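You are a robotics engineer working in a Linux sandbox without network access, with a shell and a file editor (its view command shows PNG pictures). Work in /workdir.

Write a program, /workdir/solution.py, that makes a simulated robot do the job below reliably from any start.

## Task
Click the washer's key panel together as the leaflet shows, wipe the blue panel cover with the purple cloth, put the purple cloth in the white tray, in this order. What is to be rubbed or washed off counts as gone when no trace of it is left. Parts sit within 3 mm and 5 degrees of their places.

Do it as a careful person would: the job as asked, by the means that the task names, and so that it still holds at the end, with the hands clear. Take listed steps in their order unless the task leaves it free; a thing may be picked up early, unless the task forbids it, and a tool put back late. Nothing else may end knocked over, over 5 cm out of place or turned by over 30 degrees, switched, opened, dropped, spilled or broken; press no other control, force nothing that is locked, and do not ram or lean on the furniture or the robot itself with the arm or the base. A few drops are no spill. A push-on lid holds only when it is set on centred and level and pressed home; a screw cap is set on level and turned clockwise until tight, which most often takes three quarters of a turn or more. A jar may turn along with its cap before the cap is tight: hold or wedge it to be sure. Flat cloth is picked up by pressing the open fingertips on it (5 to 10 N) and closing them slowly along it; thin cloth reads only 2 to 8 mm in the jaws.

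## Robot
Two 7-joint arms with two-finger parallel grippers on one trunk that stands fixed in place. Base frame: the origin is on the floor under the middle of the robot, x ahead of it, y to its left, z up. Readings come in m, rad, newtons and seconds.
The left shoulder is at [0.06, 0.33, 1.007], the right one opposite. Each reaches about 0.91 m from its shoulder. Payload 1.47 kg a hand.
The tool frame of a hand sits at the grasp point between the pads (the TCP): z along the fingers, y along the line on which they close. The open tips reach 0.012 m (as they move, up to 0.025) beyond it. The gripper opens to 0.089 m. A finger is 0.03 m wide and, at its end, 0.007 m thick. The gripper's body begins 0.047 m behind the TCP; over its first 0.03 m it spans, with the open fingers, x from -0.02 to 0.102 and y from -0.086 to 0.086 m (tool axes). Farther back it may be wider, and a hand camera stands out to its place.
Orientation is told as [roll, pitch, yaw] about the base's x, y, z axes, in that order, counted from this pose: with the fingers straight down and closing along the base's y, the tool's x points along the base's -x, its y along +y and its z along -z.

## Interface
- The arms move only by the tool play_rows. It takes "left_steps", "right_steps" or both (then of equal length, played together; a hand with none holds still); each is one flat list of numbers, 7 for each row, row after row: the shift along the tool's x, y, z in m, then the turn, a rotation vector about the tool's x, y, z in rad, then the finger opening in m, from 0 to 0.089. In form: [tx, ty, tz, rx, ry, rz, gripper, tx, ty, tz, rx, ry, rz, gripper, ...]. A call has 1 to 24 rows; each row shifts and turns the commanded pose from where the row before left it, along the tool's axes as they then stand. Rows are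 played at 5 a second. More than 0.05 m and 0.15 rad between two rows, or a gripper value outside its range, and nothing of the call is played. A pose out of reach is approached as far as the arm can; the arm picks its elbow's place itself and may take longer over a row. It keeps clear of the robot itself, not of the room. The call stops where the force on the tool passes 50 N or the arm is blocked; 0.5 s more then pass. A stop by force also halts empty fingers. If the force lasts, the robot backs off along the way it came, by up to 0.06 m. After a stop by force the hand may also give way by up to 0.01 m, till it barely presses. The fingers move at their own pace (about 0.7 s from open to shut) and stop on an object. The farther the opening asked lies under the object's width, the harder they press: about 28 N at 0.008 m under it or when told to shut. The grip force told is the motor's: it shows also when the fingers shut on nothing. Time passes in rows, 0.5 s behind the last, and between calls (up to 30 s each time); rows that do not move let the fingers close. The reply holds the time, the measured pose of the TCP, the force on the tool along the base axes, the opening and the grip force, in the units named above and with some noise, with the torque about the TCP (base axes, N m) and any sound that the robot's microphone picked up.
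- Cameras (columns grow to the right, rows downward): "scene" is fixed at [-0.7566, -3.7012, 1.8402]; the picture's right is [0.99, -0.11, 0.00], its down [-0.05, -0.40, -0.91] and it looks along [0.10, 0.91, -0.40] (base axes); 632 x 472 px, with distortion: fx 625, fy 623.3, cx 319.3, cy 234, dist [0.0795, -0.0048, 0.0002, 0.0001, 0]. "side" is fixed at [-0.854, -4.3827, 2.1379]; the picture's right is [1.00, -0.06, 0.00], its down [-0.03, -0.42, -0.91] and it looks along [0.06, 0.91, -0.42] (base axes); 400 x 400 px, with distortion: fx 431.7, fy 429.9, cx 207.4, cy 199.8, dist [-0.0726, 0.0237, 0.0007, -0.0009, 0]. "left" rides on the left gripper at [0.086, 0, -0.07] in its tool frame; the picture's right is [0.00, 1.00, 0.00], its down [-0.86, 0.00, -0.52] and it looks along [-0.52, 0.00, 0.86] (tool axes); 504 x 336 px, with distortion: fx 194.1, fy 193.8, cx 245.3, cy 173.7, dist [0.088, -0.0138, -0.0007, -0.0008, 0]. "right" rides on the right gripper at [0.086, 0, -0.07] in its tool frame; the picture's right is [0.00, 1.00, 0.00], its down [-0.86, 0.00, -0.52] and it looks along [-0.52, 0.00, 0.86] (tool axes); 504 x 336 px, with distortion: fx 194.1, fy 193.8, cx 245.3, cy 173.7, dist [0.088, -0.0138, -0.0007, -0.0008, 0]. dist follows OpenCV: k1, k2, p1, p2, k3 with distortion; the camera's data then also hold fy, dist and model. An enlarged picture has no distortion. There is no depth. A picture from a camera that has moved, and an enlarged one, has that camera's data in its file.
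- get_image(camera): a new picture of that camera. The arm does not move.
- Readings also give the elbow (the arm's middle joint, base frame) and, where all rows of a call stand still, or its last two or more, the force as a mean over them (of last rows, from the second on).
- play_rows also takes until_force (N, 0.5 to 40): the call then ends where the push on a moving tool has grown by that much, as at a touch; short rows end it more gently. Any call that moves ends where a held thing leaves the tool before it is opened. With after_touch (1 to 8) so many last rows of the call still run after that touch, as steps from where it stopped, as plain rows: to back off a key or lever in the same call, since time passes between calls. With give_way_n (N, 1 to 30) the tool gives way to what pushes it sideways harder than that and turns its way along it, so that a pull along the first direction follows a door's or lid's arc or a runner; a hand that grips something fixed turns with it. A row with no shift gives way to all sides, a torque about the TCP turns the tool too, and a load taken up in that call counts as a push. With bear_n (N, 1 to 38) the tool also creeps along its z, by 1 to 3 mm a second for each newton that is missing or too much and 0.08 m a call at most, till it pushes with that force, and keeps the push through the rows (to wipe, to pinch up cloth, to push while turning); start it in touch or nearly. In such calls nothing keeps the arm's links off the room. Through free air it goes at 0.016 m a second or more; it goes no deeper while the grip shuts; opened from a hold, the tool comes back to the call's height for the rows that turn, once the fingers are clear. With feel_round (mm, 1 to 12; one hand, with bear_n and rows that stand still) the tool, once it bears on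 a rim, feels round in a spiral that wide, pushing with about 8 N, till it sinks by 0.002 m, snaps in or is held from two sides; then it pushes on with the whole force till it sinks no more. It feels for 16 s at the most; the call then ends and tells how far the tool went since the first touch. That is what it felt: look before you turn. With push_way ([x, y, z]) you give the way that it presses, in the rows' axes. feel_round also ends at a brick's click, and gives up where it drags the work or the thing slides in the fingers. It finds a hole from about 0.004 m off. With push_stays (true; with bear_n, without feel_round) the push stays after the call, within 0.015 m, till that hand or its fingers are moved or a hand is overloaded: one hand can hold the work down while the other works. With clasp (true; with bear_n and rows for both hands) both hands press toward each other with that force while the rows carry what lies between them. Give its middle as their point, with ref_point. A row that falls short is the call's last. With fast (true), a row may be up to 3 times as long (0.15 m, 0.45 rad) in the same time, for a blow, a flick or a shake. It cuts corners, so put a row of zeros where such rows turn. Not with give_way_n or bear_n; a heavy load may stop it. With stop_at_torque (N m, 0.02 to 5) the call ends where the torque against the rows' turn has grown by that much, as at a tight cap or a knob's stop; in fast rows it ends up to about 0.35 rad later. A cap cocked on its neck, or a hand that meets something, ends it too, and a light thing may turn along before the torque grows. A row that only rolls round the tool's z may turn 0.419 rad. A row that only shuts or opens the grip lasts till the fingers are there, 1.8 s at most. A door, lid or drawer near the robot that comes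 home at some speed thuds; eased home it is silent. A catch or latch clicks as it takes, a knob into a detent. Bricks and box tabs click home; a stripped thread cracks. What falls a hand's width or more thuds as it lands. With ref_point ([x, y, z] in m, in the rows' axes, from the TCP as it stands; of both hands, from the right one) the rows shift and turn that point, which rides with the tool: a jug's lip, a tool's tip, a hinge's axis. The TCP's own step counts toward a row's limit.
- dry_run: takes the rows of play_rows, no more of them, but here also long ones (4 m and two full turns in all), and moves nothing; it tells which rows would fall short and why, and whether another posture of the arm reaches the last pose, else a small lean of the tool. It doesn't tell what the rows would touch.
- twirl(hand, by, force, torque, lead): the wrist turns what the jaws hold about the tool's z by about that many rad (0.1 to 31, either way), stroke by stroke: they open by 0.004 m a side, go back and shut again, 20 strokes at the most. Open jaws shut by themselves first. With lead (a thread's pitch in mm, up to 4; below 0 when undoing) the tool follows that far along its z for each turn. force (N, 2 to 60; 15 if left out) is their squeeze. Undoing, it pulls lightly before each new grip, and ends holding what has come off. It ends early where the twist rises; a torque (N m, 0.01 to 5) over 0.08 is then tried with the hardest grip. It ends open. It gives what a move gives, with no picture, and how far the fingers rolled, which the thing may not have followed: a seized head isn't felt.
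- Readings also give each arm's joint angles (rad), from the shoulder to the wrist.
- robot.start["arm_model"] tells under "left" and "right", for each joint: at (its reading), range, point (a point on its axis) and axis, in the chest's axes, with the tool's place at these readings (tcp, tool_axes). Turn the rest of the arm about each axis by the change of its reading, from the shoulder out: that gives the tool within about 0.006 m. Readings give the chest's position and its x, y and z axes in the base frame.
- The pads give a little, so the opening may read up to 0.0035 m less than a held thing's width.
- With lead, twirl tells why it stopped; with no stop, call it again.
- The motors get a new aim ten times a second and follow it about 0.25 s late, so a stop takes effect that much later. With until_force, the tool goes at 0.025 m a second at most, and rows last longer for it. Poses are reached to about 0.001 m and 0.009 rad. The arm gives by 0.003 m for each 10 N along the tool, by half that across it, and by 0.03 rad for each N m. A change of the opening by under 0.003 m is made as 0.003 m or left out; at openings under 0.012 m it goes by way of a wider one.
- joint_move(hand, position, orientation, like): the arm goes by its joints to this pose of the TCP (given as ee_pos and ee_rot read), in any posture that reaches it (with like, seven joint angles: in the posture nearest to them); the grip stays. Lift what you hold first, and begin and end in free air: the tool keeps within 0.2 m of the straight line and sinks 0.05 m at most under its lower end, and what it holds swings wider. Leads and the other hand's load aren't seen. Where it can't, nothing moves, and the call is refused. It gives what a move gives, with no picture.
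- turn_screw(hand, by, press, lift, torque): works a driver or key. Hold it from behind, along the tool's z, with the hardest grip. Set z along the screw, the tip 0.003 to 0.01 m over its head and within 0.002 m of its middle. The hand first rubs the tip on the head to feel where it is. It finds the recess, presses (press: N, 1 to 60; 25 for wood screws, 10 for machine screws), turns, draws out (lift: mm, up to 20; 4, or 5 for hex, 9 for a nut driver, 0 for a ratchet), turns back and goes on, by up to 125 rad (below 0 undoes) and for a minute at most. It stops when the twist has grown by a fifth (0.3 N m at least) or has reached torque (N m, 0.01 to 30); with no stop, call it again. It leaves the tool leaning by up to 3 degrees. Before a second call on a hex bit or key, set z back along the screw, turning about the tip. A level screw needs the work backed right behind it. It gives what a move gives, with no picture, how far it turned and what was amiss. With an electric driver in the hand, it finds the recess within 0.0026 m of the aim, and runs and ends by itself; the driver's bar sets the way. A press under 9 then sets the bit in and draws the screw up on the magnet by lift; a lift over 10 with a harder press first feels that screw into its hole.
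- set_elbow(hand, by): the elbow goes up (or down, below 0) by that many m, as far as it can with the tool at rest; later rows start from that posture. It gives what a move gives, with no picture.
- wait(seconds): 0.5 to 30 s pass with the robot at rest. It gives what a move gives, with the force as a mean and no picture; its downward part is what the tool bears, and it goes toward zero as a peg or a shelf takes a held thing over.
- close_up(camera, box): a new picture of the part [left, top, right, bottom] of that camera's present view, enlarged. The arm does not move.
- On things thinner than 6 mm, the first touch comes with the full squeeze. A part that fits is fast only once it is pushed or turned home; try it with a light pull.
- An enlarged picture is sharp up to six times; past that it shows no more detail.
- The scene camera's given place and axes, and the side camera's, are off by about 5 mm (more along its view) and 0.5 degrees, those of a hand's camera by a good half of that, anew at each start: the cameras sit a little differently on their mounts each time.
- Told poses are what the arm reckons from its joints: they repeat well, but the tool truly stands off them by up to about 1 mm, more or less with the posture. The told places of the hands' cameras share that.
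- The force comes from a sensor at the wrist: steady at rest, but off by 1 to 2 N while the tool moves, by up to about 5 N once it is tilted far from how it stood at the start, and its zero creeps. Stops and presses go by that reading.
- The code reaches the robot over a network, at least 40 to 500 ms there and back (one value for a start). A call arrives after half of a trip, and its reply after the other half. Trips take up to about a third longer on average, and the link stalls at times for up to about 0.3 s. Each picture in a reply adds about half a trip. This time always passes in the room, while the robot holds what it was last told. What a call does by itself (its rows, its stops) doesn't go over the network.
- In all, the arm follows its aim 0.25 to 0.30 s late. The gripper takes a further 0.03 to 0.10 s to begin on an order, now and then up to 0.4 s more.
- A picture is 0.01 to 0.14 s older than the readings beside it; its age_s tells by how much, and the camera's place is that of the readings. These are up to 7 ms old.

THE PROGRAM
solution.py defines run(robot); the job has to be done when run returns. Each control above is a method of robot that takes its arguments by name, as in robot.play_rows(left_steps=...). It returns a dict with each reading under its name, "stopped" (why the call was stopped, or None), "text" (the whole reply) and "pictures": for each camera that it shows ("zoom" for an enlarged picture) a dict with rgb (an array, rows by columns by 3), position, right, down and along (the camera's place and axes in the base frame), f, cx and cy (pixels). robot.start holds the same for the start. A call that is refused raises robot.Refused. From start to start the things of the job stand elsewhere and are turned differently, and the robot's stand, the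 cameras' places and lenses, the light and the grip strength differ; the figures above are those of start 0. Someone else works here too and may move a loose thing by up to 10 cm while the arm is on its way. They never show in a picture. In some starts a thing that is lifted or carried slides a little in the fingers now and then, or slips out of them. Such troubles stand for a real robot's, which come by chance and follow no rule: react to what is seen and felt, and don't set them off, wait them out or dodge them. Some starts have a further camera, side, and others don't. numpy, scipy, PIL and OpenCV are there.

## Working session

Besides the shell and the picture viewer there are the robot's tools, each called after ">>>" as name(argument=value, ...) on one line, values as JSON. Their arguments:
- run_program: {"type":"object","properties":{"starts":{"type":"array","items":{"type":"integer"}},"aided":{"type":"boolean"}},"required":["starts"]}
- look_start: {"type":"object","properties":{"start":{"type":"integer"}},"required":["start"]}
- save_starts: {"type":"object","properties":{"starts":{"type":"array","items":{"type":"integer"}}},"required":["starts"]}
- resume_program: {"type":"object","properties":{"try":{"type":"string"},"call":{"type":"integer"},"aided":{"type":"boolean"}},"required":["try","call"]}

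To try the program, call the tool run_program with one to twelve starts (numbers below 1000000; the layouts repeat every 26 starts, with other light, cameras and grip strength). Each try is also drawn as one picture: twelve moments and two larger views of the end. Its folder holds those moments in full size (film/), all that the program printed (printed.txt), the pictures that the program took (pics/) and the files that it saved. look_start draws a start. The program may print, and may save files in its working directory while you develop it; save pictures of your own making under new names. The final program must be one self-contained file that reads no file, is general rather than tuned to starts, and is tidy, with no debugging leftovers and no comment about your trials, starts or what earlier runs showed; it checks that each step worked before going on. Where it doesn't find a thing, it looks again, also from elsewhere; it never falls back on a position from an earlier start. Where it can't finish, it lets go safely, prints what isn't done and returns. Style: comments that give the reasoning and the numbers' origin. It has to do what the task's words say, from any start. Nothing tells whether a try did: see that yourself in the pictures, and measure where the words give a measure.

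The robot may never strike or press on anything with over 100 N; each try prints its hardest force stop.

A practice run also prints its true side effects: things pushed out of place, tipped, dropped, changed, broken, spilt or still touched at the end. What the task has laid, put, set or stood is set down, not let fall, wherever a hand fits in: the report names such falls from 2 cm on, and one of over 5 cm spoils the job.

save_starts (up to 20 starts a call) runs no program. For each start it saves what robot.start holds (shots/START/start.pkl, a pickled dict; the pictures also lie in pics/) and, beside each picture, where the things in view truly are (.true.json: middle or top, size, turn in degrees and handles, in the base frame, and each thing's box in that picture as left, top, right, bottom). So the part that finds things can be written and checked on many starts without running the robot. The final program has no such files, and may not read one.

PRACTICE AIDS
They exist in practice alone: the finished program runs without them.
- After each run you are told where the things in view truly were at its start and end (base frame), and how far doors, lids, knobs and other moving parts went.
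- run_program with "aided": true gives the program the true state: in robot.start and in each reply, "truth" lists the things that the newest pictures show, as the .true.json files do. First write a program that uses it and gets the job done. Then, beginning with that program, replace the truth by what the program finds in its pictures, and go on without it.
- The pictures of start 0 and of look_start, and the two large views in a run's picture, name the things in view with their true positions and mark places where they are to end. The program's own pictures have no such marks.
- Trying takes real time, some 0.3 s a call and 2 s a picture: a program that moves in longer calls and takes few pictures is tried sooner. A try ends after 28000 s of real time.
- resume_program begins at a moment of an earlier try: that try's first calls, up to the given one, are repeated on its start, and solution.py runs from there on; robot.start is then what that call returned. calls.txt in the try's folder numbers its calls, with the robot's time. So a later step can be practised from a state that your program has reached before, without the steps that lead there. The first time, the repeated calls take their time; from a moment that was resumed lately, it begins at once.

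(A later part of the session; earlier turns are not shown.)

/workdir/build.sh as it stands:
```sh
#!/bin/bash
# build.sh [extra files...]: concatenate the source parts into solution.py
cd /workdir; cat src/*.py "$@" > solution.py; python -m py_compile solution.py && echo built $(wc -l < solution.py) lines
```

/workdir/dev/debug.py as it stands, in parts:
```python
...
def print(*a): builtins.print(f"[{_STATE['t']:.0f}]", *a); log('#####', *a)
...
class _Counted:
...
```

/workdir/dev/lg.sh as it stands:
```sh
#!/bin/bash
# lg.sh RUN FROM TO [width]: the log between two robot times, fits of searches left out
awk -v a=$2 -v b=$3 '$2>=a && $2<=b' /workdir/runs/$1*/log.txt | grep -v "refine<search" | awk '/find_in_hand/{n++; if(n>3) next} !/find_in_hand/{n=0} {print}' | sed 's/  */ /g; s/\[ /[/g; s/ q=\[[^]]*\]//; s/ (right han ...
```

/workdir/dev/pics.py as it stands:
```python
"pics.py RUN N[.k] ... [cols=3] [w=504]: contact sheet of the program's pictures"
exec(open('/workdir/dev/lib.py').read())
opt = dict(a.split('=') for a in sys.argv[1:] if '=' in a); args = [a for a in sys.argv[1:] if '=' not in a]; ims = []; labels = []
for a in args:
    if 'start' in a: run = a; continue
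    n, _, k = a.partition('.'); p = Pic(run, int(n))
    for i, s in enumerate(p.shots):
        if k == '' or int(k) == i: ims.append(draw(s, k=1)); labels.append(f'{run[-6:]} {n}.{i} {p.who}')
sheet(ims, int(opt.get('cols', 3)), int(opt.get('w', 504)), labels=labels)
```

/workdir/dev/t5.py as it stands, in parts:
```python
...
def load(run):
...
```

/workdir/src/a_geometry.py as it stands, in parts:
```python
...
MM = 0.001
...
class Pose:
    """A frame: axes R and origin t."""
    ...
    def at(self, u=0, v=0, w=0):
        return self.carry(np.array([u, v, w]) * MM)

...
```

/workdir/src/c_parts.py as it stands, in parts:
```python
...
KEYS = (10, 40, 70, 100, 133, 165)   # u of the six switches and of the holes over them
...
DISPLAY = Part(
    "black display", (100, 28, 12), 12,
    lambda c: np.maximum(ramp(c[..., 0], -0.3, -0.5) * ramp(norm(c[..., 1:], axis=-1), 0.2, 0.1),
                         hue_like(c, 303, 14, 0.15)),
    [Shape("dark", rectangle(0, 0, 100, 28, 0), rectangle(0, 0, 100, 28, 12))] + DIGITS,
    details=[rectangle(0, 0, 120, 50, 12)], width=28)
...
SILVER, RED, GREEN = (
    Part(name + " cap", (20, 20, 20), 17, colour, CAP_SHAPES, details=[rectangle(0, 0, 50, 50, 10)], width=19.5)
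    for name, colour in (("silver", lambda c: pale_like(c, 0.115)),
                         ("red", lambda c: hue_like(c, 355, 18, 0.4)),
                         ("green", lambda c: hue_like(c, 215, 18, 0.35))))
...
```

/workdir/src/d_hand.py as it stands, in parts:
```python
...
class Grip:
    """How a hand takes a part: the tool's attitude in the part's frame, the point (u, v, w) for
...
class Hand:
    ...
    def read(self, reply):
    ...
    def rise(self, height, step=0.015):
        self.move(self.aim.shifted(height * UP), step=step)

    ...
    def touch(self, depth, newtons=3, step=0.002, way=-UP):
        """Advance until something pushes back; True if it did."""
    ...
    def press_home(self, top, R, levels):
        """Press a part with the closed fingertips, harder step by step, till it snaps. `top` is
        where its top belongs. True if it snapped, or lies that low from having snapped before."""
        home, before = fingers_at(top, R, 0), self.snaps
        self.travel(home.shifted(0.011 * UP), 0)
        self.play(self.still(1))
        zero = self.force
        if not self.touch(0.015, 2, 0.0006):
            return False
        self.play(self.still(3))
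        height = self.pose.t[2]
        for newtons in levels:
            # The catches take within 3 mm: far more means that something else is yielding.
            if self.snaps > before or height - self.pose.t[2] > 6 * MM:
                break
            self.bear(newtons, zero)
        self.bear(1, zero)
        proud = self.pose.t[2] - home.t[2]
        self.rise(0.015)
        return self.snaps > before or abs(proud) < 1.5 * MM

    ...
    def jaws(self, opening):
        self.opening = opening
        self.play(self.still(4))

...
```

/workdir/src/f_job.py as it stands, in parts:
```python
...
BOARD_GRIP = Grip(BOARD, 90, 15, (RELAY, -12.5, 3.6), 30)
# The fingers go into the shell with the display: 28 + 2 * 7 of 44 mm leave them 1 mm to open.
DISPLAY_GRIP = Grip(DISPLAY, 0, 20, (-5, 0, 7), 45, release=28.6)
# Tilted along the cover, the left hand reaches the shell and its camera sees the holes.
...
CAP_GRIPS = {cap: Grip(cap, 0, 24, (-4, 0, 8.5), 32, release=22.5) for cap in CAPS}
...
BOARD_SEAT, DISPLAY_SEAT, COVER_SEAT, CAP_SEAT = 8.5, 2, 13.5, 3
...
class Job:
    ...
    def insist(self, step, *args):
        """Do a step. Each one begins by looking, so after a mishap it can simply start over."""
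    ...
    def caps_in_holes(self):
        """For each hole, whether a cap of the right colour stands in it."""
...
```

View /workdir/start0/pics/000_scene.png

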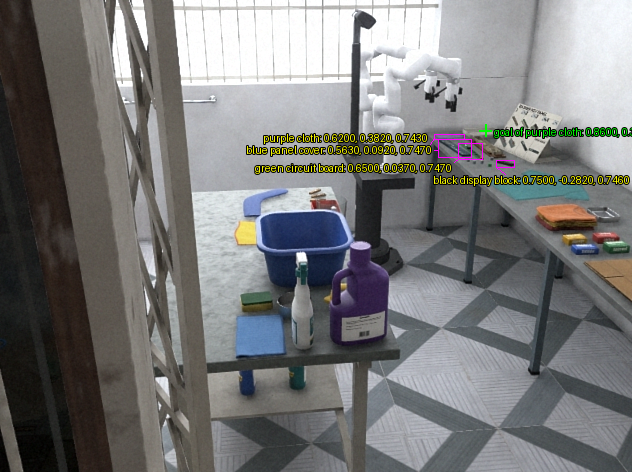

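```bash
cd /workdir && grep PIC runs/023_start30/log.txt | cut -c1-110; ls runs/023_start30; cat runs/023_start30/printed.txt | tail -20
```

```text
   5   11.6 PIC 1 left survey<calibrate []
   8   16.4 PIC 2 left calibrate<insist [(332, 504)]
  11   20.5 PIC 3 left calibrate<insist [(332, 504)]
  14   24.3 PIC 4 left calibrate<insist [(332, 504)]
  17   28.2 PIC 5 left calibrate<insist [(332, 504)]
  20   32.2 PIC 6 left calibrate<insist [(332, 504)]
  24   41.1 PIC 7 right survey<calibrate []
  27   46.1 PIC 8 right calibrate<insist [(332, 504)]
  30   50.1 PIC 9 right calibrate<insist [(332, 504)]
  33   54.0 PIC 10 right calibrate<insist [(332, 504)]
  36   57.8 PIC 11 right calibrate<insist [(332, 504)]
  39   61.8 PIC 12 right calibrate<insist [(332, 504)]
  43   69.2 PIC 13 left survey<leads []
  47   72.6 PIC 14 left find<measure_shell [(332, 504), (332, 504)]
  49   76.1 PIC 15 left survey<leads []
  51   79.6 PIC 16 left find<fit_board []
  57   90.2 PIC 17 left lower_into_seat<fit_board []
  59   92.7 PIC 18 left lower_into_seat<fit_board []
  61   95.1 PIC 19 left lower_into_seat<fit_board []
  63   97.5 PIC 20 left lower_into_seat<fit_board []
  68  106.4 PIC 21 left find<fit_board []
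  72  114.1 PIC 22 right free_spot<hand_over_display []
  74  117.2 PIC 23 right survey<leads []
  77  122.3 PIC 24 right find<hand_over_display [(332, 504)]
  91  156.3 PIC 25 left display_on_header<fit_display [(332, 504)]
  94  159.4 PIC 26 left find<fit_display [(332, 504)]
 101  170.8 PIC 27 left lower_into_seat<fit_display [(332, 504)]
 119  203.7 PIC 28 left display_on_header<fit_display [(332, 504)]
 123  208.5 PIC 29 left measure_shell<fit_cover [(332, 504), (332, 504)]
 125  211.9 PIC 30 left survey<leads []
 128  217.0 PIC 31 left find<fit_cover [(332, 504)]
 135  228.8 PIC 32 left lower_into_seat<fit_cover [(332, 504)]
 138  231.6 PIC 33 left lower_into_seat<fit_cover [(332, 504)]
 141  234.4 PIC 34 left lower_into_seat<fit_cover [(332, 504)]
 157  264.2 PIC 35 left find<fit_cover [(332, 504)]
 162  273.4 PIC 36 right caps_in_holes<fit_cap [(332, 504)]
 164  276.9 PIC 37 right survey<find_cap []
 167  279.6 PIC 38 right find_cap<take_cap [(332, 504)]
 175  292.1 PIC 39 right insert_cap<fit_cap [(332, 504), (332, 504)]
 187  314.0 PIC 40 right caps_in_holes<fit_cap [(332, 504)]
 199  336.5 PIC 41 right caps_in_holes<fit_cap [(332, 504)]
 201  339.9 PIC 42 right survey<find_cap []
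 204  343.5 PIC 43 right find_cap<take_cap [(332, 504)]
 207  347.4 PIC 44 right find_cap<take_cap [(332, 504)]
 216  361.9 PIC 45 right insert_cap<fit_cap [(332, 504), (332, 504)]
 228  383.6 PIC 46 right caps_in_holes<fit_cap [(332, 504)]
 236  397.4 PIC 47 right caps_in_holes<fit_cap [(332, 504)]
 244  411.2 PIC 48 right caps_in_holes<fit_cap [(332, 504)]
 252  425.3 PIC 49 right caps_in_holes<fit_cap [(332, 504)]
 260  439.1 PIC 50 right caps_in_holes<fit_cap [(332, 504)]
 268  453.0 PIC 51 right caps_in_holes<fit_cap [(332, 504)]
 276  466.8 PIC 52 right caps_in_holes<fit_cap [(332, 504)]
calls.txt
film
film.png
log.txt
pics
printed.txt
shots
solution.py
state_119.pkl
state_159.pkl
state_196.pkl
state_22.pkl
state_3.pkl
state_41.pkl
state_68.pkl
[106] Done: the board on its pins
[204] Done: the display on its header
[270] Done: the cover on the shell
[312]   the silver cap does not snap: once more
[334] Done: the silver cap in hole 1
[382]   the silver cap does not snap: once more
[396]   the silver cap does not snap: once more
[409]   the silver cap does not snap: once more
[423]   the silver cap does not snap: once more
[437]   the silver cap does not snap: once more
[451]   the silver cap does not snap: once more
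[465]   the silver cap does not snap: once more
[479] Giving up: the silver cap does not snap. Not done: the silver cap in hole 2, the silver cap in hole 3, the silver cap in hole 4, the red cap in hole 5, the green cap in hole 6, the check of the caps, the cover wiped, the cloth in the tray.
```

```bash
cd /workdir && python dev/pics.py 023_start30 1 7 23 27.0 28.0 35.0 39.0 41.1 46.1 cols=3 w=504
```

```text
(no output)
```

View /workdir/pics/a.png

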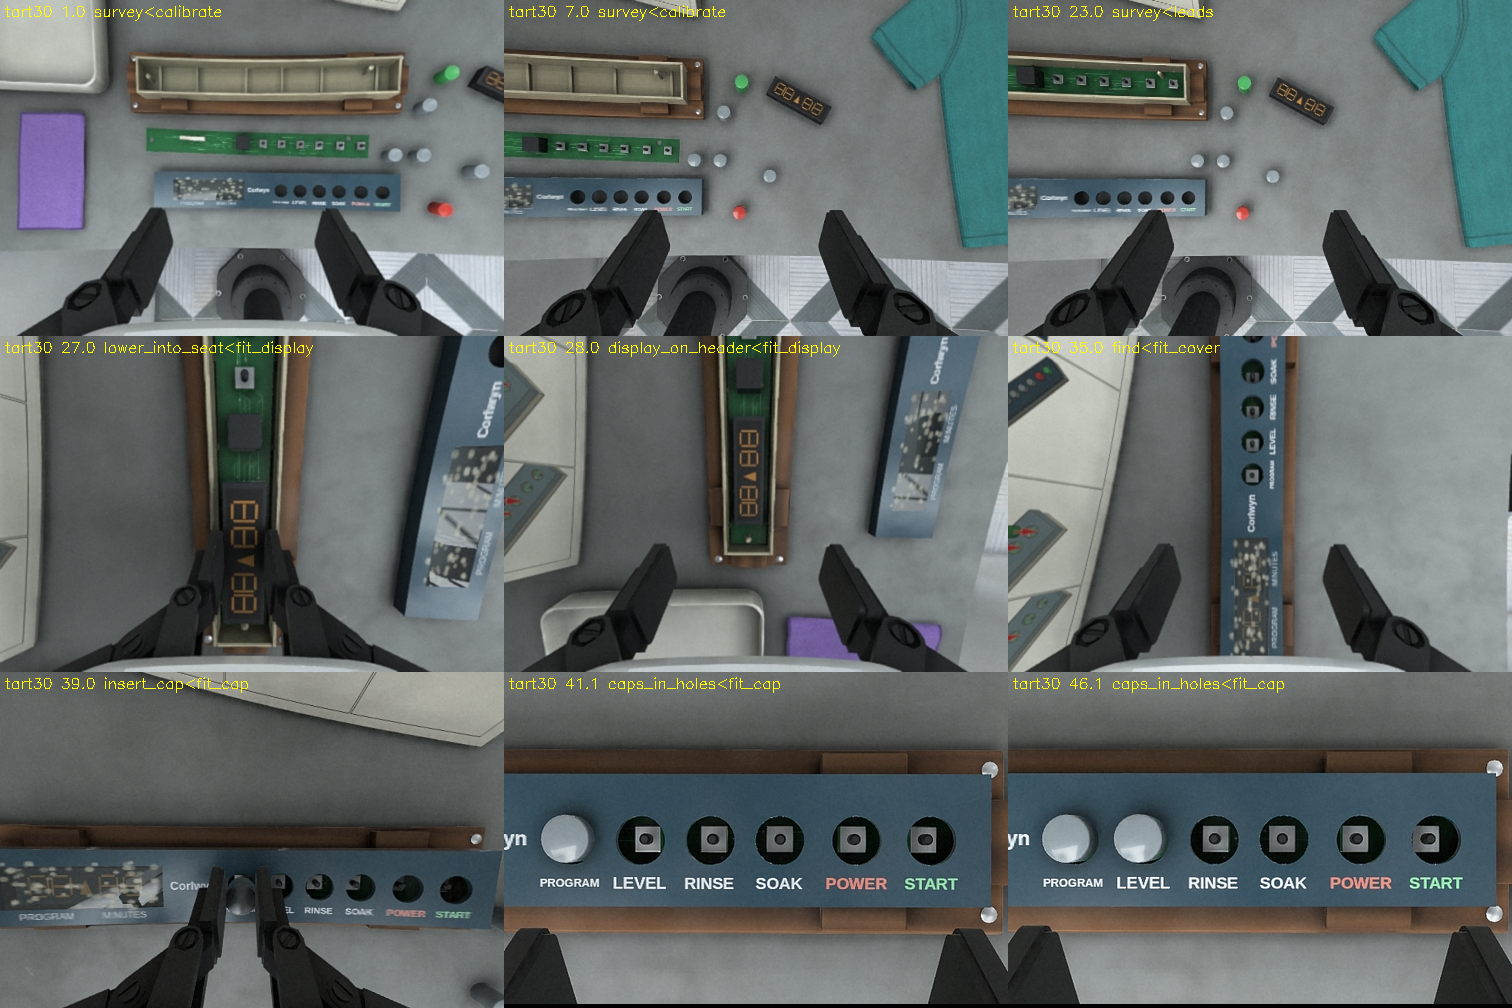

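```bash
cd /workdir && dev/lg.sh 023_start30 168 204 200; echo ......; dev/lg.sh 023_start30 286 398 200
```

```text
 99 170.8 L carry<fit_display n=16 p=[761.3 155.3 812.5] a=[-90.1 20. 0.1] d=[0.2 0.4 -1. ] gap=28.1 F=[0.4 -0.9 -0.6] e=0.32
 101 170.8 PIC 27 left lower_into_seat<fit_display [(332, 504)]
 101 170.8 fit other find_in_hand<lower_into_seat [761.1 155.5 777.8] [0.3 -0. -90.2] moved [0.1 -0. 0.1] [0.4 -0. -0.1] share 0.88 weak 0.76 n 524
 102 174.3 L touch<lower_into_seat n=11 p=[761.4 155.2 798.9] a=[-90.2 20. 0.2] d=[0. 0. 0.] gap=28.1 F=[0.1 -0.8 0.2] e=0.32 stopped in row 10
 103 175.9 L jaws<release n=4 p=[761. 154.9 798.6] a=[-90.1 20. 0.1] d=[-0.4 -0.3 -0.3] gap=28.3 F=[0.1 -1. -0.2] e=0.32
 104 178.7 L rise<fit_display n=10 p=[761.3 154.9 813. ] a=[-90.2 20. 0.1] d=[-0.1 -0.3 0.1] gap=28.8 F=[0.6 -0.9 -0.8] e=0.31
 105 180.3 L travel<press_home n=4 p=[760.5 154.8 825.1] a=[-90.2 20. 0.1] d=[-0.9 -0.3 0.1] gap=28.8 F=[1. -0.9 -0.4] e=0.32
 106 182.3 L travel<press_home n=6 p=[761.4 149.4 812.6] a=[-90.1 20. 0.1] d=[0.4 0. -0. ] gap=0.0 F=[0.6 -1.1 -1. ] e=0.31
 107 183.2 L press_home<fit_display n=1 p=[761.4 149.3 812.6] a=[-90.1 20. 0.1] d=[0.2 -0.1 -0. ] gap=0.0 F=[0.7 -1.2 -0.9] e=0.31
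 108 187.0 L touch<press_home n=25 p=[761.5 149.3 804.2] a=[-90.2 20. 0.1] d=[0. 0. 0.] gap=0.0 F=[0.6 -1. -0.1] e=0.31 stopped in row 15
 109 188.4 L press_home<fit_display n=3 p=[761.4 149.3 804.2] a=[-90.2 20. 0.1] d=[-0.1 0. 0. ] gap=0.0 F=[0.6 -1. 0.2] e=0.31
 110 190.3 L bear<press_home n=6 p=[760.7 149.5 803.8] a=[-90.3 20.1 0.6] d=[1.5 -0.5 6.4] gap=0.0 F=[1. -0.6 6.8] e=0.31
 111 192.3 L bear<press_home n=6 p=[760.7 149.6 803.7] a=[-90.4 20.1 0.9] d=[3.3 -1.4 12.4] gap=0.0 F=[0.2 -1. 12.4] e=0.31
 112 194.1 L bear<press_home n=5 p=[760.2 150. 803.3] a=[-90.5 20.2 1.3] d=[4.6 -1.5 16.8] gap=0.0 F=[1.5 -1.5 16.6] e=0.32
 113 195.9 L bear<press_home n=5 p=[760.3 149.8 802.6] a=[-90.5 20.2 1.6] d=[5.7 -1.9 20.2] gap=0.0 F=[1.3 -1.7 20.1] e=0.32 heard: snap
 114 198.7 L bear<press_home n=10 p=[761.1 149.7 803. ] a=[-90.1 20. 0.1] d=[-0.3 0. 0.8] gap=0.0 F=[0.8 -1. 1.6] e=0.31
 115 200.3 L rise<press_home n=4 p=[761.1 150.1 817.3] a=[-90.2 20. 0.1] d=[-0.3 0.4 0.1] gap=0.0 F=[0.8 -1. -0.5] e=0.31
 116 201.9 L travel<display_on_header n=4 p=[761.2 150.1 825. ] a=[-90.1 20. 0.1] d=[-0. 0.2 0. ] gap=0.0 F=[0.6 -1. -0.4] e=0.31
 117 203.7 L travel<display_on_header n=5 p=[760.7 209.3 863.4] a=[-89.9 20. -0.1] d=[-0.3 -0.3 0.3] gap=88.8 F=[0.7 -0.7 -0.7] e=0.34
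 119 203.7 PIC 28 left display_on_header<fit_display [(332, 504)]
 119 203.7 fit other display_on_header<fit_display [760.3 155.4 762.2] [0. -0.3 -90. ] moved [-0.3 -0.7 -0.5] [0. -0.3 0.1] share 0.75 weak 0.71 n 451
 119 203.7 ##### Done: the display on its header
......
 171 287.1 R jaws<take n=4 p=[648.2 -147. 778.4] a=[-14.9 24.1 0. ] d=[0.1 -0.3 0.1] gap=19.6 F=[0.4 -0.5 0.3] e=-0.25
 172 292.1 R carry<insert_cap n=21 p=[759.2 40.1 826. ] a=[0.4 24.1 -0.1] d=[-0. 0.3 -0.4] gap=19.6 F=[0.3 -0.2 0. ] e=-0.19
 175 292.1 PIC 39 right insert_cap<fit_cap [(332, 504), (332, 504)]
 175 292.1 fit other insert_cap<fit_cap [759.8 50.1 765.9] [0.1 -0.1 -89.9] moved [0. 0.4 -0.1] [0.1 -0.1 0. ] share 0.88 weak 0.49 n 685
 175 292.1 fit cap find_in_hand<insert_cap [759.8 39.5 788.9] [-0.7 1.5 0.1] moved [0.4 -0.9 0.3] [-0.5 1.6 -0.1] share 0.98 weak 0.96 n 81
 176 295.1 R insert_cap<fit_cap n=5 p=[758.3 40.5 820.2] a=[0. 25.6 0.7] d=[0.1 0.2 0.2] gap=19.6 F=[0.3 -0.2 -0.1] e=-0.19
 177 297.2 R touch<insert_cap n=7 p=[759.1 40.7 810.9] a=[0. 25.6 0.7] d=[0.8 0.3 1.3] gap=19.6 F=[0.3 -0.4 2.4] e=-0.19
 178 298.8 R jaws<release n=4 p=[759.1 40.8 808.5] a=[0. 25.6 0.7] d=[0.8 0.4 -1.1] gap=22.3 F=[0.5 -0.4 0. ] e=-0.19
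 179 301.1 R rise<insert_cap n=7 p=[759.1 40.5 831.6] a=[0. 25.7 0.7] d=[0.8 0.1 0. ] gap=22.3 F=[0.6 -0.3 -0.1] e=-0.19
 180 302.6 R travel<press_home n=4 p=[763.6 40.2 827.8] a=[-0.2 24. 0. ] d=[-0.1 0.1 -0.4] gap=0.0 F=[0.5 -0.3 -0.2] e=-0.19
 181 303.6 R press_home<fit_cap n=1 p=[763.6 40.2 827.8] a=[-0.2 24. 0. ] d=[-0. 0.1 -0.2] gap=0.0 F=[0.3 -0.2 -0.1] e=-0.19
 183 310.2 R touch<press_home n=25 p=[765. 40.1 816.2] a=[-0.2 24.1 0. ] d=[1.4 -0. 3.2] gap=0.0 F=[0.2 -0.7 2.7] e=-0.19
 184 312.0 R withdraw<insist n=5 p=[764.6 40.2 826.9] a=[-0.2 24. 0. ] d=[1. 0.1 1. ] gap=0.0 F=[0.5 -0.5 -0.3] e=-0.19
 184 312.0 ##### the silver cap does not snap: once more
 185 314.0 R travel<caps_in_holes n=6 p=[724. -39.6 876.7] a=[-0.1 30.7 0.2] d=[1.2 0.3 1.1] gap=88.8 F=[0.4 -0.7 -0.1] e=-0.23
 187 314.0 PIC 40 right caps_in_holes<fit_cap [(332, 504)]
 187 314.0 fit cover caps_in_holes<fit_cap [759.3 50.6 766.3] [0. 0.1 -89.9] moved [-0.5 -0.5 0.4] [0. 0.1 -0. ] share 0.82 weak 0.32 n 1126
 187 314.0 fit other caps_in_holes<fit_cap [759.4 39.7 770.1] [-0. -0. -89.9] moved [0.8 0.1 -1.2] [-0. -0. 0.] share 0.95 weak 0.95 n 58
 187 314.0 CAPCHECK 10 0.87 0.95 [0.8 0.1 0.8]
 187 314.0 fit other caps_in_holes<fit_cap [759.4 10. 768.3] [0. 0. -89.9] moved [0.5 -0. -2.9] [0. 0. -0.] share 0.54 weak 0.54 n 33
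 187 314.0 CAPCHECK 40 0.0 0.54 [0.5 -0. -0.9]
 187 314.0 fit other caps_in_holes<fit_cap [759.5 -20.7 770.8] [0. 0. -89.9] moved [1.3 0.1 -0.5] [0. 0. 0.] share 1.00 weak 1.00 n 61
 187 314.0 CAPCHECK 70 0.0 1.0 [1.3 0.1 1.5]
 187 314.0 fit other caps_in_holes<fit_cap [759.6 -49.1 771.5] [-0. -0. -89.9] moved [-0.4 0.1 0.2] [-0. -0. 0.] share 1.00 weak 1.00 n 61
 187 314.0 CAPCHECK 100 0.0 1.0 [-0.4 0.1 2.2]
 187 314.0 fit other caps_in_holes<fit_cap [759.5 -82.2 769. ] [0. 0. -89.9] moved [-0.2 -0. -2.3] [0. 0. 0.] share 0.56 weak 0.56 n 34
 187 314.0 CAPCHECK 133 0.0 0.56 [-0.2 -0. -0.3]
 187 314.0 fit other caps_in_holes<fit_cap [760.2 -114.6 771.2] [-0. 0. -89.9] moved [0.1 0.6 -0.1] [-0. 0. 0.] share 0.33 weak 0.33 n 20
 187 314.0 CAPCHECK 165 0.12 0.33 [0.1 0.6 1.9]
 188 316.9 R travel<press_home n=6 p=[763.7 40.4 829.7] a=[-0. 24. -0.4] d=[0.5 -0.2 1.1] gap=0.0 F=[0.5 -0.6 -0.1] e=-0.19
 189 317.8 R press_home<fit_cap n=1 p=[763.7 40.4 829.9] a=[-0. 24. -0.4] d=[0.3 -0.1 0.8] gap=0.0 F=[0.4 -0.2 0. ] e=-0.19
 190 323.7 R touch<press_home n=25 p=[764.6 40.9 816.7] a=[-0. 24. -0.4] d=[0. 0. 0.] gap=0.0 F=[0.3 -0.6 0.7] e=-0.18 stopped in row 24
 191 325.1 R press_home<fit_cap n=3 p=[764.6 40.9 816.7] a=[-0. 24. -0.4] d=[0. 0. 0.] gap=0.0 F=[0.3 -0.7 0.5] e=-0.18
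 192 326.9 R bear<press_home n=5 p=[763.8 39.9 816.2] a=[0. 24.2 -0.2] d=[0.7 0.2 4.6] gap=0.0 F=[0.3 0.2 4.3] e=-0.19
 193 328.7 R bear<press_home n=5 p=[762.9 39.6 815.7] a=[-0.3 24.6 0.3] d=[1.5 0.4 9.2] gap=0.0 F=[0.7 -0.3 8.2] e=-0.19
 194 330.5 R bear<press_home n=5 p=[762.9 39.6 815.1] a=[-0.4 24.9 0.6] d=[2.9 1.3 13.9] gap=0.0 F=[2.5 1. 11.5] e=-0.19 heard: snap
 195 332.9 R bear<press_home n=8 p=[764.3 40.3 815.3] a=[-0.1 24. -0.1] d=[-0.6 -0.7 1.6] gap=0.0 F=[-1. -0.7 3. ] e=-0.19
 196 334.4 R rise<press_home n=4 p=[764.7 40.8 828.5] a=[-0.1 24. -0.1] d=[-0.2 -0.2 -0.2] gap=0.0 F=[0.6 -0.4 0.1] e=-0.19
 196 334.4 ##### Done: the silver cap in hole 1
 197 336.5 R travel<caps_in_holes n=6 p=[721.9 -40.1 875.9] a=[0.1 30.9 0.2] d=[-0.4 -0.7 -0.1] gap=88.8 F=[0.4 -0.4 0.2] e=-0.23
 199 336.5 PIC 41 right caps_in_holes<fit_cap [(332, 504)]
 199 336.5 fit cover caps_in_holes<fit_cap [759.5 50.4 766.3] [-0. 0. -89.9] moved [0.2 0.2 0.1] [-0. 0. -0.] share 0.84 weak 0.39 n 1145
 199 336.5 fit other caps_in_holes<fit_cap [760. 39.7 769.1] [-0. -0. -89.9] moved [0.6 0.5 -2.3] [-0. -0. 0.] share 0.93 weak 0.93 n 57
 199 336.5 CAPCHECK 10 0.88 0.93 [0.6 0.5 -0.3]
 199 336.5 fit other caps_in_holes<fit_cap [759.5 9.7 769.1] [0. 0. -89.9] moved [0.7 -0.1 -2.2] [0. 0. -0.] share 0.48 weak 0.48 n 29
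 199 336.5 CAPCHECK 40 0.0 0.48 [0.7 -0.1 -0.2]
 199 336.5 fit other caps_in_holes<fit_cap [759.6 -20.9 770.9] [0. 0. -89.9] moved [1.3 -0.1 -0.5] [0. 0. -0.] share 1.00 weak 1.00 n 61
 199 336.5 CAPCHECK 70 0.0 1.0 [1.3 -0.1 1.5]
 199 336.5 fit other caps_in_holes<fit_cap [759.6 -49.3 771.5] [0. -0. -89.9] moved [-0.3 -0.1 0.1] [0. -0. 0.] share 1.00 weak 1.00 n 61
 199 336.5 CAPCHECK 100 0.0 1.0 [-0.3 -0.1 2.1]
 199 336.5 fit other caps_in_holes<fit_cap [759.7 -82.5 770. ] [0. 0. -89.9] moved [-0.1 -0. -1.4] [0. 0. -0.] share 0.56 weak 0.56 n 34
 199 336.5 CAPCHECK 133 0.0 0.56 [-0.1 -0. 0.6]
 199 336.5 fit other caps_in_holes<fit_cap [760.3 -115.4 772. ] [-0. 0. -89.9] moved [0.7 0.5 0.6] [-0. 0. -0.] share 0.28 weak 0.28 n 17
 199 336.5 CAPCHECK 165 0.16 0.28 [0.7 0.5 2.6]
 200 339.9 R travel<survey n=9 p=[593.2 -230.6 956. ] a=[0.1 30.9 0.2] d=[0.1 -0.6 -0.6] gap=88.8 F=[0.4 -0.3 0. ] e=-0.32
 201 339.9 PIC 42 right survey<find_cap []
 202 343.5 R travel<find_cap n=11 p=[749. 67.3 838.1] a=[-0.1 24.2 -0.1] d=[0.5 -0.7 -0.2] gap=88.8 F=[0.6 -0.5 0.1] e=-0.18
 204 343.5 PIC 43 right find_cap<take_cap [(332, 504)]
 204 343.5 fit cap find_cap<take_cap [777.5 67.6 740.9] [-0. 0. -0.] moved [3.5 -0.4 -0. ] [-0. 0. -0.] share 0.17 weak 0.16 n 27
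 205 347.4 R travel<find_cap n=11 p=[603.9 -251.6 838.4] a=[-30.2 24.2 0.2] d=[-0. -0.3 0.1] gap=88.8 F=[0.5 -0.8 -0.6] e=-0.28
 207 347.4 PIC 44 right find_cap<take_cap [(332, 504)]
 207 347.4 fit cap find_cap<take_cap [624.6 -263.4 740.9] [-0. 0. -30.] moved [-1.5 -0.1 -0. ] [-0. 0. 0.] share 0.97 weak 0.92 n 153
 208 349.9 R take<take_cap n=4 p=[624.5 -262.7 802. ] a=[-29.8 23.8 -0.2] d=[0.3 0.4 -0.3] gap=31.5 F=[0.6 -0.3 -0.5] e=-0.28
 209 351.9 R touch<take n=6 p=[624.8 -263. 778.4] a=[-29.8 23.9 -0.2] d=[0.4 -0.1 0.2] gap=31.5 F=[0.3 -0.3 0. ] e=-0.27
 210 353.1 R take<take_cap n=2 p=[624.7 -263.1 778.6] a=[-29.8 23.8 -0.2] d=[0.3 -0.2 0.4] gap=31.5 F=[0.5 -0.3 -0.1] e=-0.27
 211 355.1 R jaws<take n=4 p=[624.6 -263.1 778.5] a=[-29.8 23.8 -0.2] d=[0.2 -0.2 0.3] gap=19.1 F=[0.4 -0.4 0.1] e=-0.27
 213 361.9 R carry<insert_cap n=26 p=[760.6 10.2 827.1] a=[0.2 23.7 -0.2] d=[1.1 -0.4 0.1] gap=19.1 F=[0. -0.2 -0.1] e=-0.20
 216 361.9 PIC 45 right insert_cap<fit_cap [(332, 504), (332, 504)]
 216 361.9 fit other insert_cap<fit_cap [759.7 50.2 765.9] [0. -0. -89.9] moved [0.1 0.2 -0.4] [0. -0. 0.] share 0.85 weak 0.41 n 582
 216 361.9 fit cap find_in_hand<insert_cap [760.8 9.9 790.4] [-0.4 2.2 -0.1] moved [0.2 -0.1 1. ] [-0.4 2. -0.1] share 0.97 weak 0.95 n 75
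 217 364.9 R insert_cap<fit_cap n=5 p=[758.2 10.1 819.7] a=[-0. 25.9 0.1] d=[-0.1 -0.2 0.1] gap=19.1 F=[0.2 -0.4 0.4] e=-0.20
 218 367.1 R touch<insert_cap n=7 p=[758.3 10.4 809.6] a=[0.1 25.9 0.1] d=[0.1 0.2 0.5] gap=19.1 F=[0.3 -0.5 0.3] e=-0.20
 219 368.6 R jaws<release n=4 p=[758.3 10.4 809.7] a=[0.1 25.9 0.1] d=[0.1 0.2 0.6] gap=22.3 F=[0.4 -0.5 0.3] e=-0.20
 220 370.8 R rise<insert_cap n=7 p=[757.9 10.1 831.5] a=[-0. 25.9 0.1] d=[-0.3 -0.1 0.4] gap=22.3 F=[0. -0.4 0.1] e=-0.20
 221 372.4 R travel<press_home n=4 p=[763.9 9.8 828.2] a=[-0.1 24.2 0.4] d=[0.3 -0.4 0. ] gap=0.0 F=[0.1 -0.2 0.1] e=-0.20
 222 373.4 R press_home<fit_cap n=1 p=[763.8 9.9 828.2] a=[-0.1 24.2 0.4] d=[0. -0.1 0. ] gap=0.0 F=[0.2 -0.4 -0.1] e=-0.20
 224 380.0 R touch<press_home n=25 p=[764.3 10. 816.3] a=[-0.1 24.3 0.4] d=[0.5 -0. 3.1] gap=0.0 F=[0.1 -0.3 3.3] e=-0.20
 225 381.8 R withdraw<insist n=5 p=[764.2 9.9 827.3] a=[-0.1 24.2 0.4] d=[0.4 -0.1 1.4] gap=0.0 F=[0.3 -0.5 0.2] e=-0.20 heard: snap
 225 381.8 ##### the silver cap does not snap: once more
 226 383.6 R travel<caps_in_holes n=5 p=[722.6 -39.9 877.1] a=[0. 31.1 0.2] d=[-0.1 -0.1 1.5] gap=88.8 F=[0.1 -0.4 -0.1] e=-0.23
 228 383.6 PIC 46 right caps_in_holes<fit_cap [(332, 504)]
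 228 383.6 fit cover caps_in_holes<fit_cap [759.4 50.4 766.2] [0. 0.1 -89.9] moved [-0.1 -0.3 0.3] [0. 0.1 -0. ] share 0.83 weak 0.42 n 1136
 228 383.6 fit other caps_in_holes<fit_cap [759.9 40.6 769.1] [-0. -0. -89.9] moved [-0.2 0.4 -2.1] [-0. -0. 0.] share 0.97 weak 0.97 n 59
 228 383.6 CAPCHECK 10 0.88 0.97 [-0.2 0.4 -0.1]
 228 383.6 fit other caps_in_holes<fit_cap [760.1 10.3 770.9] [-0. -0. -89.9] moved [0. 0.6 -0.3] [-0. -0. 0.] share 0.97 weak 0.97 n 59
 228 383.6 CAPCHECK 40 0.85 0.97 [0. 0.6 1.7]
 228 383.6 fit other caps_in_holes<fit_cap [759.5 -20.9 770.7] [-0. 0. -89.9] moved [1.3 -0. -0.4] [-0. 0. -0.] share 1.00 weak 1.00 n 61
 228 383.6 CAPCHECK 70 0.0 1.0 [1.3 -0. 1.6]
 228 383.6 fit other caps_in_holes<fit_cap [759.6 -49.3 771.6] [-0. -0. -89.9] moved [-0.3 0. 0.4] [-0. -0. -0.] share 1.00 weak 1.00 n 61
 228 383.6 CAPCHECK 100 0.0 1.0 [-0.3 0. 2.4]
 228 383.6 fit other caps_in_holes<fit_cap [759.7 -82.4 768.5] [-0. 0. -89.9] moved [-0.3 -0. -2.6] [-0. 0. -0.] share 0.52 weak 0.52 n 32
 228 383.6 CAPCHECK 133 0.0 0.52 [-0.3 -0. -0.6]
 228 383.6 fit other caps_in_holes<fit_cap [759.5 -114.9 771.2] [0. 0. -89.9] moved [0.3 -0.2 0.1] [0. 0. 0.] share 0.31 weak 0.31 n 19
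 228 383.6 CAPCHECK 165 0.16 0.31 [0.3 -0.2 2.1]
 229 386.2 R travel<press_home n=5 p=[764.3 10.5 828.9] a=[0.2 23.9 -0.2] d=[1. 0.1 0.5] gap=0.0 F=[0.1 -0.5 0.3] e=-0.20
 230 387.2 R press_home<fit_cap n=1 p=[764.3 10.5 829. ] a=[0.2 23.9 -0.2] d=[0.5 0.1 0.3] gap=0.0 F=[0.2 -0.6 0.4] e=-0.20
 232 393.8 R touch<press_home n=25 p=[764.2 10.3 816.4] a=[0.2 23.9 -0.2] d=[0.4 -0.1 2.7] gap=0.0 F=[0.5 -0.4 1.9] e=-0.20
 233 395.6 R withdraw<insist n=5 p=[764.5 10.9 827.5] a=[0.2 23.9 -0.2] d=[0.7 0.5 1.6] gap=0.0 F=[0.5 -0.5 0.3] e=-0.20
 233 395.6 ##### the silver cap does not snap: once more
 234 397.4 R travel<caps_in_holes n=5 p=[723. -39.5 877.8] a=[-0.1 30.9 0.1] d=[0.6 0.1 1.9] gap=88.8 F=[0.2 -0.5 0.4] e=-0.23
 236 397.4 PIC 47 right caps_in_holes<fit_cap [(332, 504)]
 236 397.4 fit cover caps_in_holes<fit_cap [759.6 50.8 766.1] [-0. 0.1 -89.9] moved [-0.4 0.1 -0.1] [-0. 0.1 0. ] share 0.81 weak 0.38 n 1110
 236 397.4 fit other caps_in_holes<fit_cap [760. 40.9 769.4] [-0. -0. -89.9] moved [-0.1 0.4 -1.7] [-0. -0. 0.] share 0.95 weak 0.95 n 58
 236 397.4 CAPCHECK 10 0.88 0.95 [-0.1 0.4 0.3]
 236 397.4 fit other caps_in_holes<fit_cap [760.2 10.7 771. ] [-0. -0. -89.9] moved [0.1 0.5 -0.1] [-0. -0. 0.] share 0.97 weak 0.97 n 59
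 236 397.4 CAPCHECK 40 0.85 0.97 [0.1 0.5 1.9]
 236 397.4 fit other caps_in_holes<fit_cap [759.7 -20.5 770.9] [0. 0. -89.9] moved [1.3 -0. -0.2] [0. 0. -0.] share 1.00 weak 1.00 n 61
 236 397.4 CAPCHECK 70 0.0 1.0 [1.3 -0. 1.8]
 236 397.4 fit other caps_in_holes<fit_cap [759.8 -48.8 771.4] [-0. -0. -89.9] moved [-0.4 -0. 0.3] [-0. -0. -0.] share 1.00 weak 1.00 n 61
 236 397.4 CAPCHECK 100 0.0 1.0 [-0.4 -0. 2.3]
 236 397.4 fit other caps_in_holes<fit_cap [759.7 -81.8 769. ] [0. -0. -89.9] moved [-0.4 -0.1 -2.1] [0. -0. 0.] share 0.59 weak 0.59 n 36
 236 397.4 CAPCHECK 133 0.0 0.59 [-0.4 -0.1 -0.1]
 236 397.4 fit other caps_in_holes<fit_cap [759.6 -114.4 770.8] [0. 0. -89.9] moved [0.2 -0.3 -0.3] [0. 0. 0.] share 0.30 weak 0.30 n 18
 236 397.4 CAPCHECK 165 0.17 0.3 [0.2 -0.3 1.7]
```

```bash
cd /workdir && grep -n "#####" runs/023_start31/log.txt | head -5; dev/lg.sh 023_start31 160 210 200
```

```text
85:  64   91.1 ##### Done: the board on its pins
153: 123  185.6 #####   the display is not seen on its header: once more
324: 145  230.1 #####   the black display is not to be found within the left hand's reach: once more
423: 161  261.2 #####   the black display is not to be found within the right hand's reach: once more
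512: 174  287.6 #####   the black display is not to be found within the right hand's reach: once more
 107 160.1 L rise<fit_display n=10 p=[760.5 152.8 812.5] a=[-90.4 19.8 0.3] d=[0.2 0. 0.3] gap=28.2 F=[0.3 0. -0.6] e=0.31
 108 161.5 L travel<press_home n=4 p=[760.6 152.7 823.6] a=[-90.4 19.8 0.3] d=[0.2 -0.1 -0.4] gap=28.2 F=[0.3 -0.1 -0.7] e=0.31
 109 163.3 L travel<press_home n=6 p=[762.5 147.1 811.8] a=[-90.2 19.9 -0.3] d=[0.3 -0.2 -0.1] gap=28.2 F=[0.2 0.2 -0.7] e=0.31
 110 164.1 L press_home<fit_display n=1 p=[762.6 147.1 812. ] a=[-90.2 19.9 -0.2] d=[0.3 -0.1 0.1] gap=28.2 F=[0.2 0.2 -0.6] e=0.31
 111 168.6 L touch<press_home n=25 p=[762.4 147.1 802.6] a=[-90.2 19.8 -0.2] d=[0. 0. 0.] gap=28.2 F=[0.1 0. 0.1] e=0.31 stopped in row 19
 112 169.8 L press_home<fit_display n=3 p=[762.3 147.1 802.7] a=[-90.2 19.8 -0.2] d=[-0.1 0. 0.1] gap=28.2 F=[-0.1 0. -0.2] e=0.31
 113 171.6 L bear<press_home n=6 p=[761.5 147.1 802.1] a=[-90.4 19.8 0.3] d=[1.7 -0.5 7. ] gap=28.2 F=[-0.1 -0.8 7.1] e=0.31
 114 173.3 L bear<press_home n=6 p=[761.2 146.9 801.9] a=[-90.6 19.8 0.8] d=[3.7 -0.5 13. ] gap=28.2 F=[-0.1 0.5 13. ] e=0.31
 115 174.9 L bear<press_home n=5 p=[761. 147. 801.7] a=[-90.7 20. 1. ] d=[5.1 -1. 17.2] gap=28.2 F=[-0.8 0. 17. ] e=0.31
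 116 176.6 L bear<press_home n=5 p=[759.8 146.7 800.1] a=[-90.7 20.1 1.3] d=[5.9 -1.5 20.2] gap=28.2 F=[-0.1 -0.2 21. ] e=0.31
 117 178.2 L bear<press_home n=5 p=[759.6 146.8 800.1] a=[-90.8 20.3 1.6] d=[7.3 -1.5 24.6] gap=28.2 F=[0.4 -0.7 25.2] e=0.32
 118 181.2 L bear<press_home n=12 p=[760.4 145.3 800.4] a=[-90.3 20.1 -0.2] d=[0. -0.3 0.6] gap=28.2 F=[-0.1 0.6 2. ] e=0.31
 119 182.6 L rise<press_home n=4 p=[760.4 145.5 814.7] a=[-90.2 19.9 -0.2] d=[0. -0.1 -0.1] gap=28.2 F=[0.2 0.2 -0.5] e=0.31
 120 184.0 L travel<display_on_header n=4 p=[760.3 145.3 823.7] a=[-90.2 19.9 -0.2] d=[-0.1 -0.2 -0.3] gap=28.2 F=[0.4 0. -0.6] e=0.31
 121 185.6 L travel<display_on_header n=5 p=[761.6 207.4 862. ] a=[-90.2 20.1 0.2] d=[-0.7 -0.1 -0.4] gap=89.0 F=[0.5 0. -0.2] e=0.34
 123 185.6 PIC 28 left display_on_header<fit_display [(332, 504)]
 123 185.6 fit other display_on_header<fit_display [761.1 154.8 764.2] [0. 0.1 -90.1] moved [-1.7 -1.1 2.2] [0. 0.1 -0. ] share 0.21 weak 0.11 n 124
 123 185.6 fit board display_on_header<fit_display [761.3 48.5 758.8] [-0.1 0. -89.9] moved [-0.4 -0.8 -0.2] [-0.1 0. 0.2] share 0.41 weak 0.00 n 275
 123 185.6 ##### the display is not seen on its header: once more
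 124 187.3 L travel<display_on_header n=4 p=[761.6 207.5 862. ] a=[-90.2 20.1 0.2] d=[-0.7 0. -0.4] gap=89.0 F=[0.4 -0.2 -0.3] e=0.34
 126 187.3 PIC 29 left display_on_header<fit_display [(332, 504)]
 126 187.3 fit other display_on_header<fit_display [761.1 154.8 764.2] [0. 0.1 -90.1] moved [-1.7 -1.1 2.2] [0. 0.1 -0. ] share 0.20 weak 0.09 n 121
 126 187.3 fit board display_on_header<fit_display [761.3 48.6 758.8] [-0. 0. -89.9] moved [-0.5 -0.8 -0.2] [-0. 0. 0.2] share 0.40 weak 0.00 n 266
 127 189.7 L travel<find n=7 p=[672. 74.6 834.9] a=[-89.9 20.1 -0.3] d=[1.2 0.1 0.4] gap=89.0 F=[0.3 0.2 -0.4] e=0.31
 129 189.7 PIC 30 left find<fit_display [(332, 504)]
 129 189.7 fit display refine<find [670.8 50.2 739.1] [0. 0. -90.1] moved [0. 0. 0.] [0. 0. 0.] share 0.00 weak 0.00 n 0
 130 194.8 L travel<survey n=16 p=[583.3 79.3 954.7] a=[-0.3 31.1 0.1] d=[0.2 -0.7 0. ] gap=89.0 F=[0. -0.5 0. ] e=0.29
 131 194.8 PIC 31 left survey<leads []
 132 198.8 L travel<survey n=8 p=[682.8 260. 954.4] a=[0.1 31.1 0.2] d=[-0.3 0. -0.3] gap=89.0 F=[-0.1 -0.2 0. ] e=0.30
 133 198.8 PIC 32 left survey<leads []
 134 205.2 L travel<find n=20 p=[759.1 167.1 852.6] a=[-95.9 12.4 18.9] d=[0.2 1. 0.1] gap=89.0 F=[0.1 -0.4 -0.4] e=0.33
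 136 205.2 PIC 33 left find<fit_display [(332, 504)]
 136 205.2 fit display refine<find [766. 140.8 783.7] [41.9 -14.4 -93.6] moved [2.2 6.4 24.1] [22.6 -21.2 3.1] share 0.41 weak 0.25 n 358
```

```bash
cd /workdir && dev/lg.sh 023_start31 148 160 170; cat > dev/resume.py <<'EOF'

# ---- resuming (development only)
def restore(robot, path):
    robot = _Counted(robot)
    robot._r.start.setdefault('stopped', None)
    job = Job(robot)
    for k, v in pickle.load(open('/workdir/runs/' + path, 'rb')).items():
        v = Pose(v[1], v[2]) if isinstance(v, tuple) and v and isinstance(v[0], str) and v[0] == 'pose' else v
        o = job
        if '.' in k: side, k = k.split('.'); o = getattr(job, side)
        setattr(o, k, v)
    return job
def truth(word):
    return [(t.get('name'), np.round(t.get('middle', t.get('top')), 4).tolist()) for t in _STATE['truth'] if word in t.get('name', '')]
EOF
cat > dev/ex21.py <<'EOF'
def run(robot):
    job = restore(robot, '023_start31/' + max((f for f in os.listdir('/workdir/runs/023_start31') if f.startswith('state_') and int(f[6:-4]) < 100), key=lambda f: int(f[6:-4])))
    h = job.left
    for o in (30, 33.5, 0, 31, 0, 29.7):
        h.jaws(o * MM); print(o, h.gap, h.force, h.reply['left_grasp_force'])
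    h.rise(0.014, 0.002); print(h.gap, h.force)
    h.jaws(0); print(h.gap)
EOF
ls runs/023_start31/; ./build.sh dev/debug.py dev/resume.py dev/ex21.py
```

```text
 99 151.2 L carry<fit_display n=16 p=[762. 152.5 813.2] a=[-90.2 20. -0.1] d=[-0. -0.3 -0.2] gap=28.2 F=[0.4 0.2 -0.7] e=0.31
 101 151.2 PIC 26 left lower_into_seat<fit_display [(332, 504)]
 101 151.2 fit other find_in_hand<lower_into_seat [763.7 152.9 778.2] [-0.3 -0.4 -90. ] moved [-0.1 1.6 0.4] [-0.3 -0.4 0.1] share 0.97 weak 0.82 n 578
 102 153.3 L nudge<lower_into_seat n=6 p=[760.1 152.8 812.9] a=[-90.4 19.8 0.4] d=[-0.2 0.3 -0. ] gap=28.2 F=[0.2 0.1 -0.6] e=0.31
 104 153.3 PIC 27 left lower_into_seat<fit_display [(332, 504)]
 104 153.3 fit other find_in_hand<lower_into_seat [762.2 152.9 778. ] [0.6 -0.2 -90.2] moved [0.4 0.1 0. ] [0.4 -0. -0.2] share 0.97 weak 0.82 n 580
 105 156.1 L touch<lower_into_seat n=11 p=[760.3 152.8 798.2] a=[-90.4 19.8 0.4] d=[0. 0. 0.] gap=28.2 F=[0.2 0.1 0.4] e=0.31 stopped in row 10
 106 157.5 L jaws<release n=4 p=[760.4 152.8 798.7] a=[-90.4 19.8 0.3] d=[0.1 0. 0.5] gap=28.2 F=[0.2 0.3 0.9] e=0.31
calls.txt
film
film.png
log.txt
pics
printed.txt
shots
solution.py
state_22.pkl
state_3.pkl
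state_43.pkl
state_64.pkl
built 1419 lines
```

>>> resume_program(try="runs/023_start31", call=105, aided=true)

```text
start 31: the program ran to its end; ended at 171 s after 8 calls; force stops 0; side effects: none; picture: runs/024_start31/film.png
truly, at the start (base frame, m): green circuit board middle [0.662, 0.09, 0.747], turned -85.0 degrees; black display block middle [0.772, -0.276, 0.746], turned -67.0 degrees; blue panel cover middle [0.578, 0.108, 0.747], turned -90.0 degrees; silver key cap middle [0.557, -0.249, 0.75], turned -180.0 degrees; silver key cap middle [0.673, -0.128, 0.75], turned 146.0 degrees; silver key cap middle [0.686, -0.192, 0.75], turned -180.0 degrees; silver key cap middle [0.641, -0.258, 0.75], turned 163.0 degrees; red key cap middle [0.543, -0.146, 0.75], turned -144.0 degrees; green key cap middle [0.65, -0.347, 0.75], turned -163.0 degrees; purple cloth middle [0.62, 0.382, 0.743], its own corners [[0.53, 0.426, 0.742], [0.531, 0.425, 0.745], [0.71, 0.421, 0.745], [0.709, 0.424, 0.742]], 56% lying open; panel tray top [0.86, 0.385, 0.744], turned -90.0 degrees; beige panel shell middle [0.76, 0.05, 0.764], turned -90.0 degrees
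truly, at the end (base frame, m): green circuit board middle [0.76, 0.05, 0.767], turned -90.0 degrees; black display block middle [0.76, 0.154, 0.77], turned -90.0 degrees; blue panel cover middle [0.578, 0.108, 0.747], turned -90.0 degrees; silver key cap middle [0.557, -0.249, 0.75], turned -180.0 degrees; silver key cap middle [0.673, -0.128, 0.75], turned 146.0 degrees; silver key cap middle [0.686, -0.192, 0.75], turned -180.0 degrees; silver key cap middle [0.641, -0.258, 0.75], turned 163.0 degrees; red key cap middle [0.543, -0.146, 0.75], turned -144.0 degrees; green key cap middle [0.65, -0.347, 0.75], turned -163.0 degrees; purple cloth middle [0.62, 0.382, 0.743], its own corners [[0.53, 0.426, 0.742], [0.531, 0.425, 0.745], [0.71, 0.421, 0.745], [0.709, 0.424, 0.742]], 56% lying open; panel tray top [0.86, 0.385, 0.744], turned -90.0 degrees; beige panel shell middle [0.76, 0.05, 0.764], turned -90.0 degrees; leaflet middle [0.945, -0.023, 0.873], turned -97.0 degrees; white tray middle [0.86, 0.385, 0.755], turned -90.0 degrees
[158] 30 0.0294 [-0.5  0.3  0.4] 0.1
[159] 33.5 0.0333 [ 0.1  0.  -0.4] 0.1
[161] 0 0.0282 [0.6 0.  1.8] 27.6
[163] 31 0.0304 [ 0.4  0.1 -0.4] 0.0
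[165] 0 0.0282 [ 0.4  0.3 -0.4] 27.6
[167] 29.7 0.0294 [-0.4  0.   1.4] 0.1
[169] 0.0291 [ 0.4  0.1 -2.1]
[171] 0.0
```

```bash
cd /workdir && python - <<'EOF'
import re
p='src/d_hand.py'; s=open(p).read()
s=s.replace("""        if not self.touch(0.015, 2, 0.0006):
            return False""","""        if not self.touch(0.022, 2, 0.001):
            return False""")
open(p,'w').write(s)
p='src/f_job.py'; s=open(p).read()
s=s.replace("""# The fingers go into the shell with the display: 28 + 2 * 7 of 44 mm leave them 1 mm to open.
DISPLAY_GRIP = Grip(DISPLAY, 0, 20, (-5, 0, 7), 45, release=28.6)""","""# The fingers' tips go into the shell with the display, and can open only a little there.
DISPLAY_GRIP = Grip(DISPLAY, 0, 20, (-5, 0, 7), 45, release=31.5)""")
open(p,'w').write(s)
EOF
cat > dev/ex22.py <<'EOF'
def run(robot):
    job = restore(robot, '023_start30/state_196.pkl')
    h = job.right
    print(job.caps_in_holes(), truth('silver'))
    top = job.cover.at(KEYS[1], 0, CAP_SEAT + 20)
    print(h.press_home(top, CAP_GRIPS[SILVER].R, (5, 9, 13, 17, 21, 25)))
    print(job.caps_in_holes(), truth('silver'))
    for hole in range(2, 6): job.insist(job.fit_cap, hole); print('done', hole)
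    job.insist(job.check_caps)
    job.insist(job.wipe)
    job.insist(job.stow_cloth)
EOF
./build.sh dev/debug.py dev/resume.py dev/ex22.py
```

```text
built 1423 lines
```

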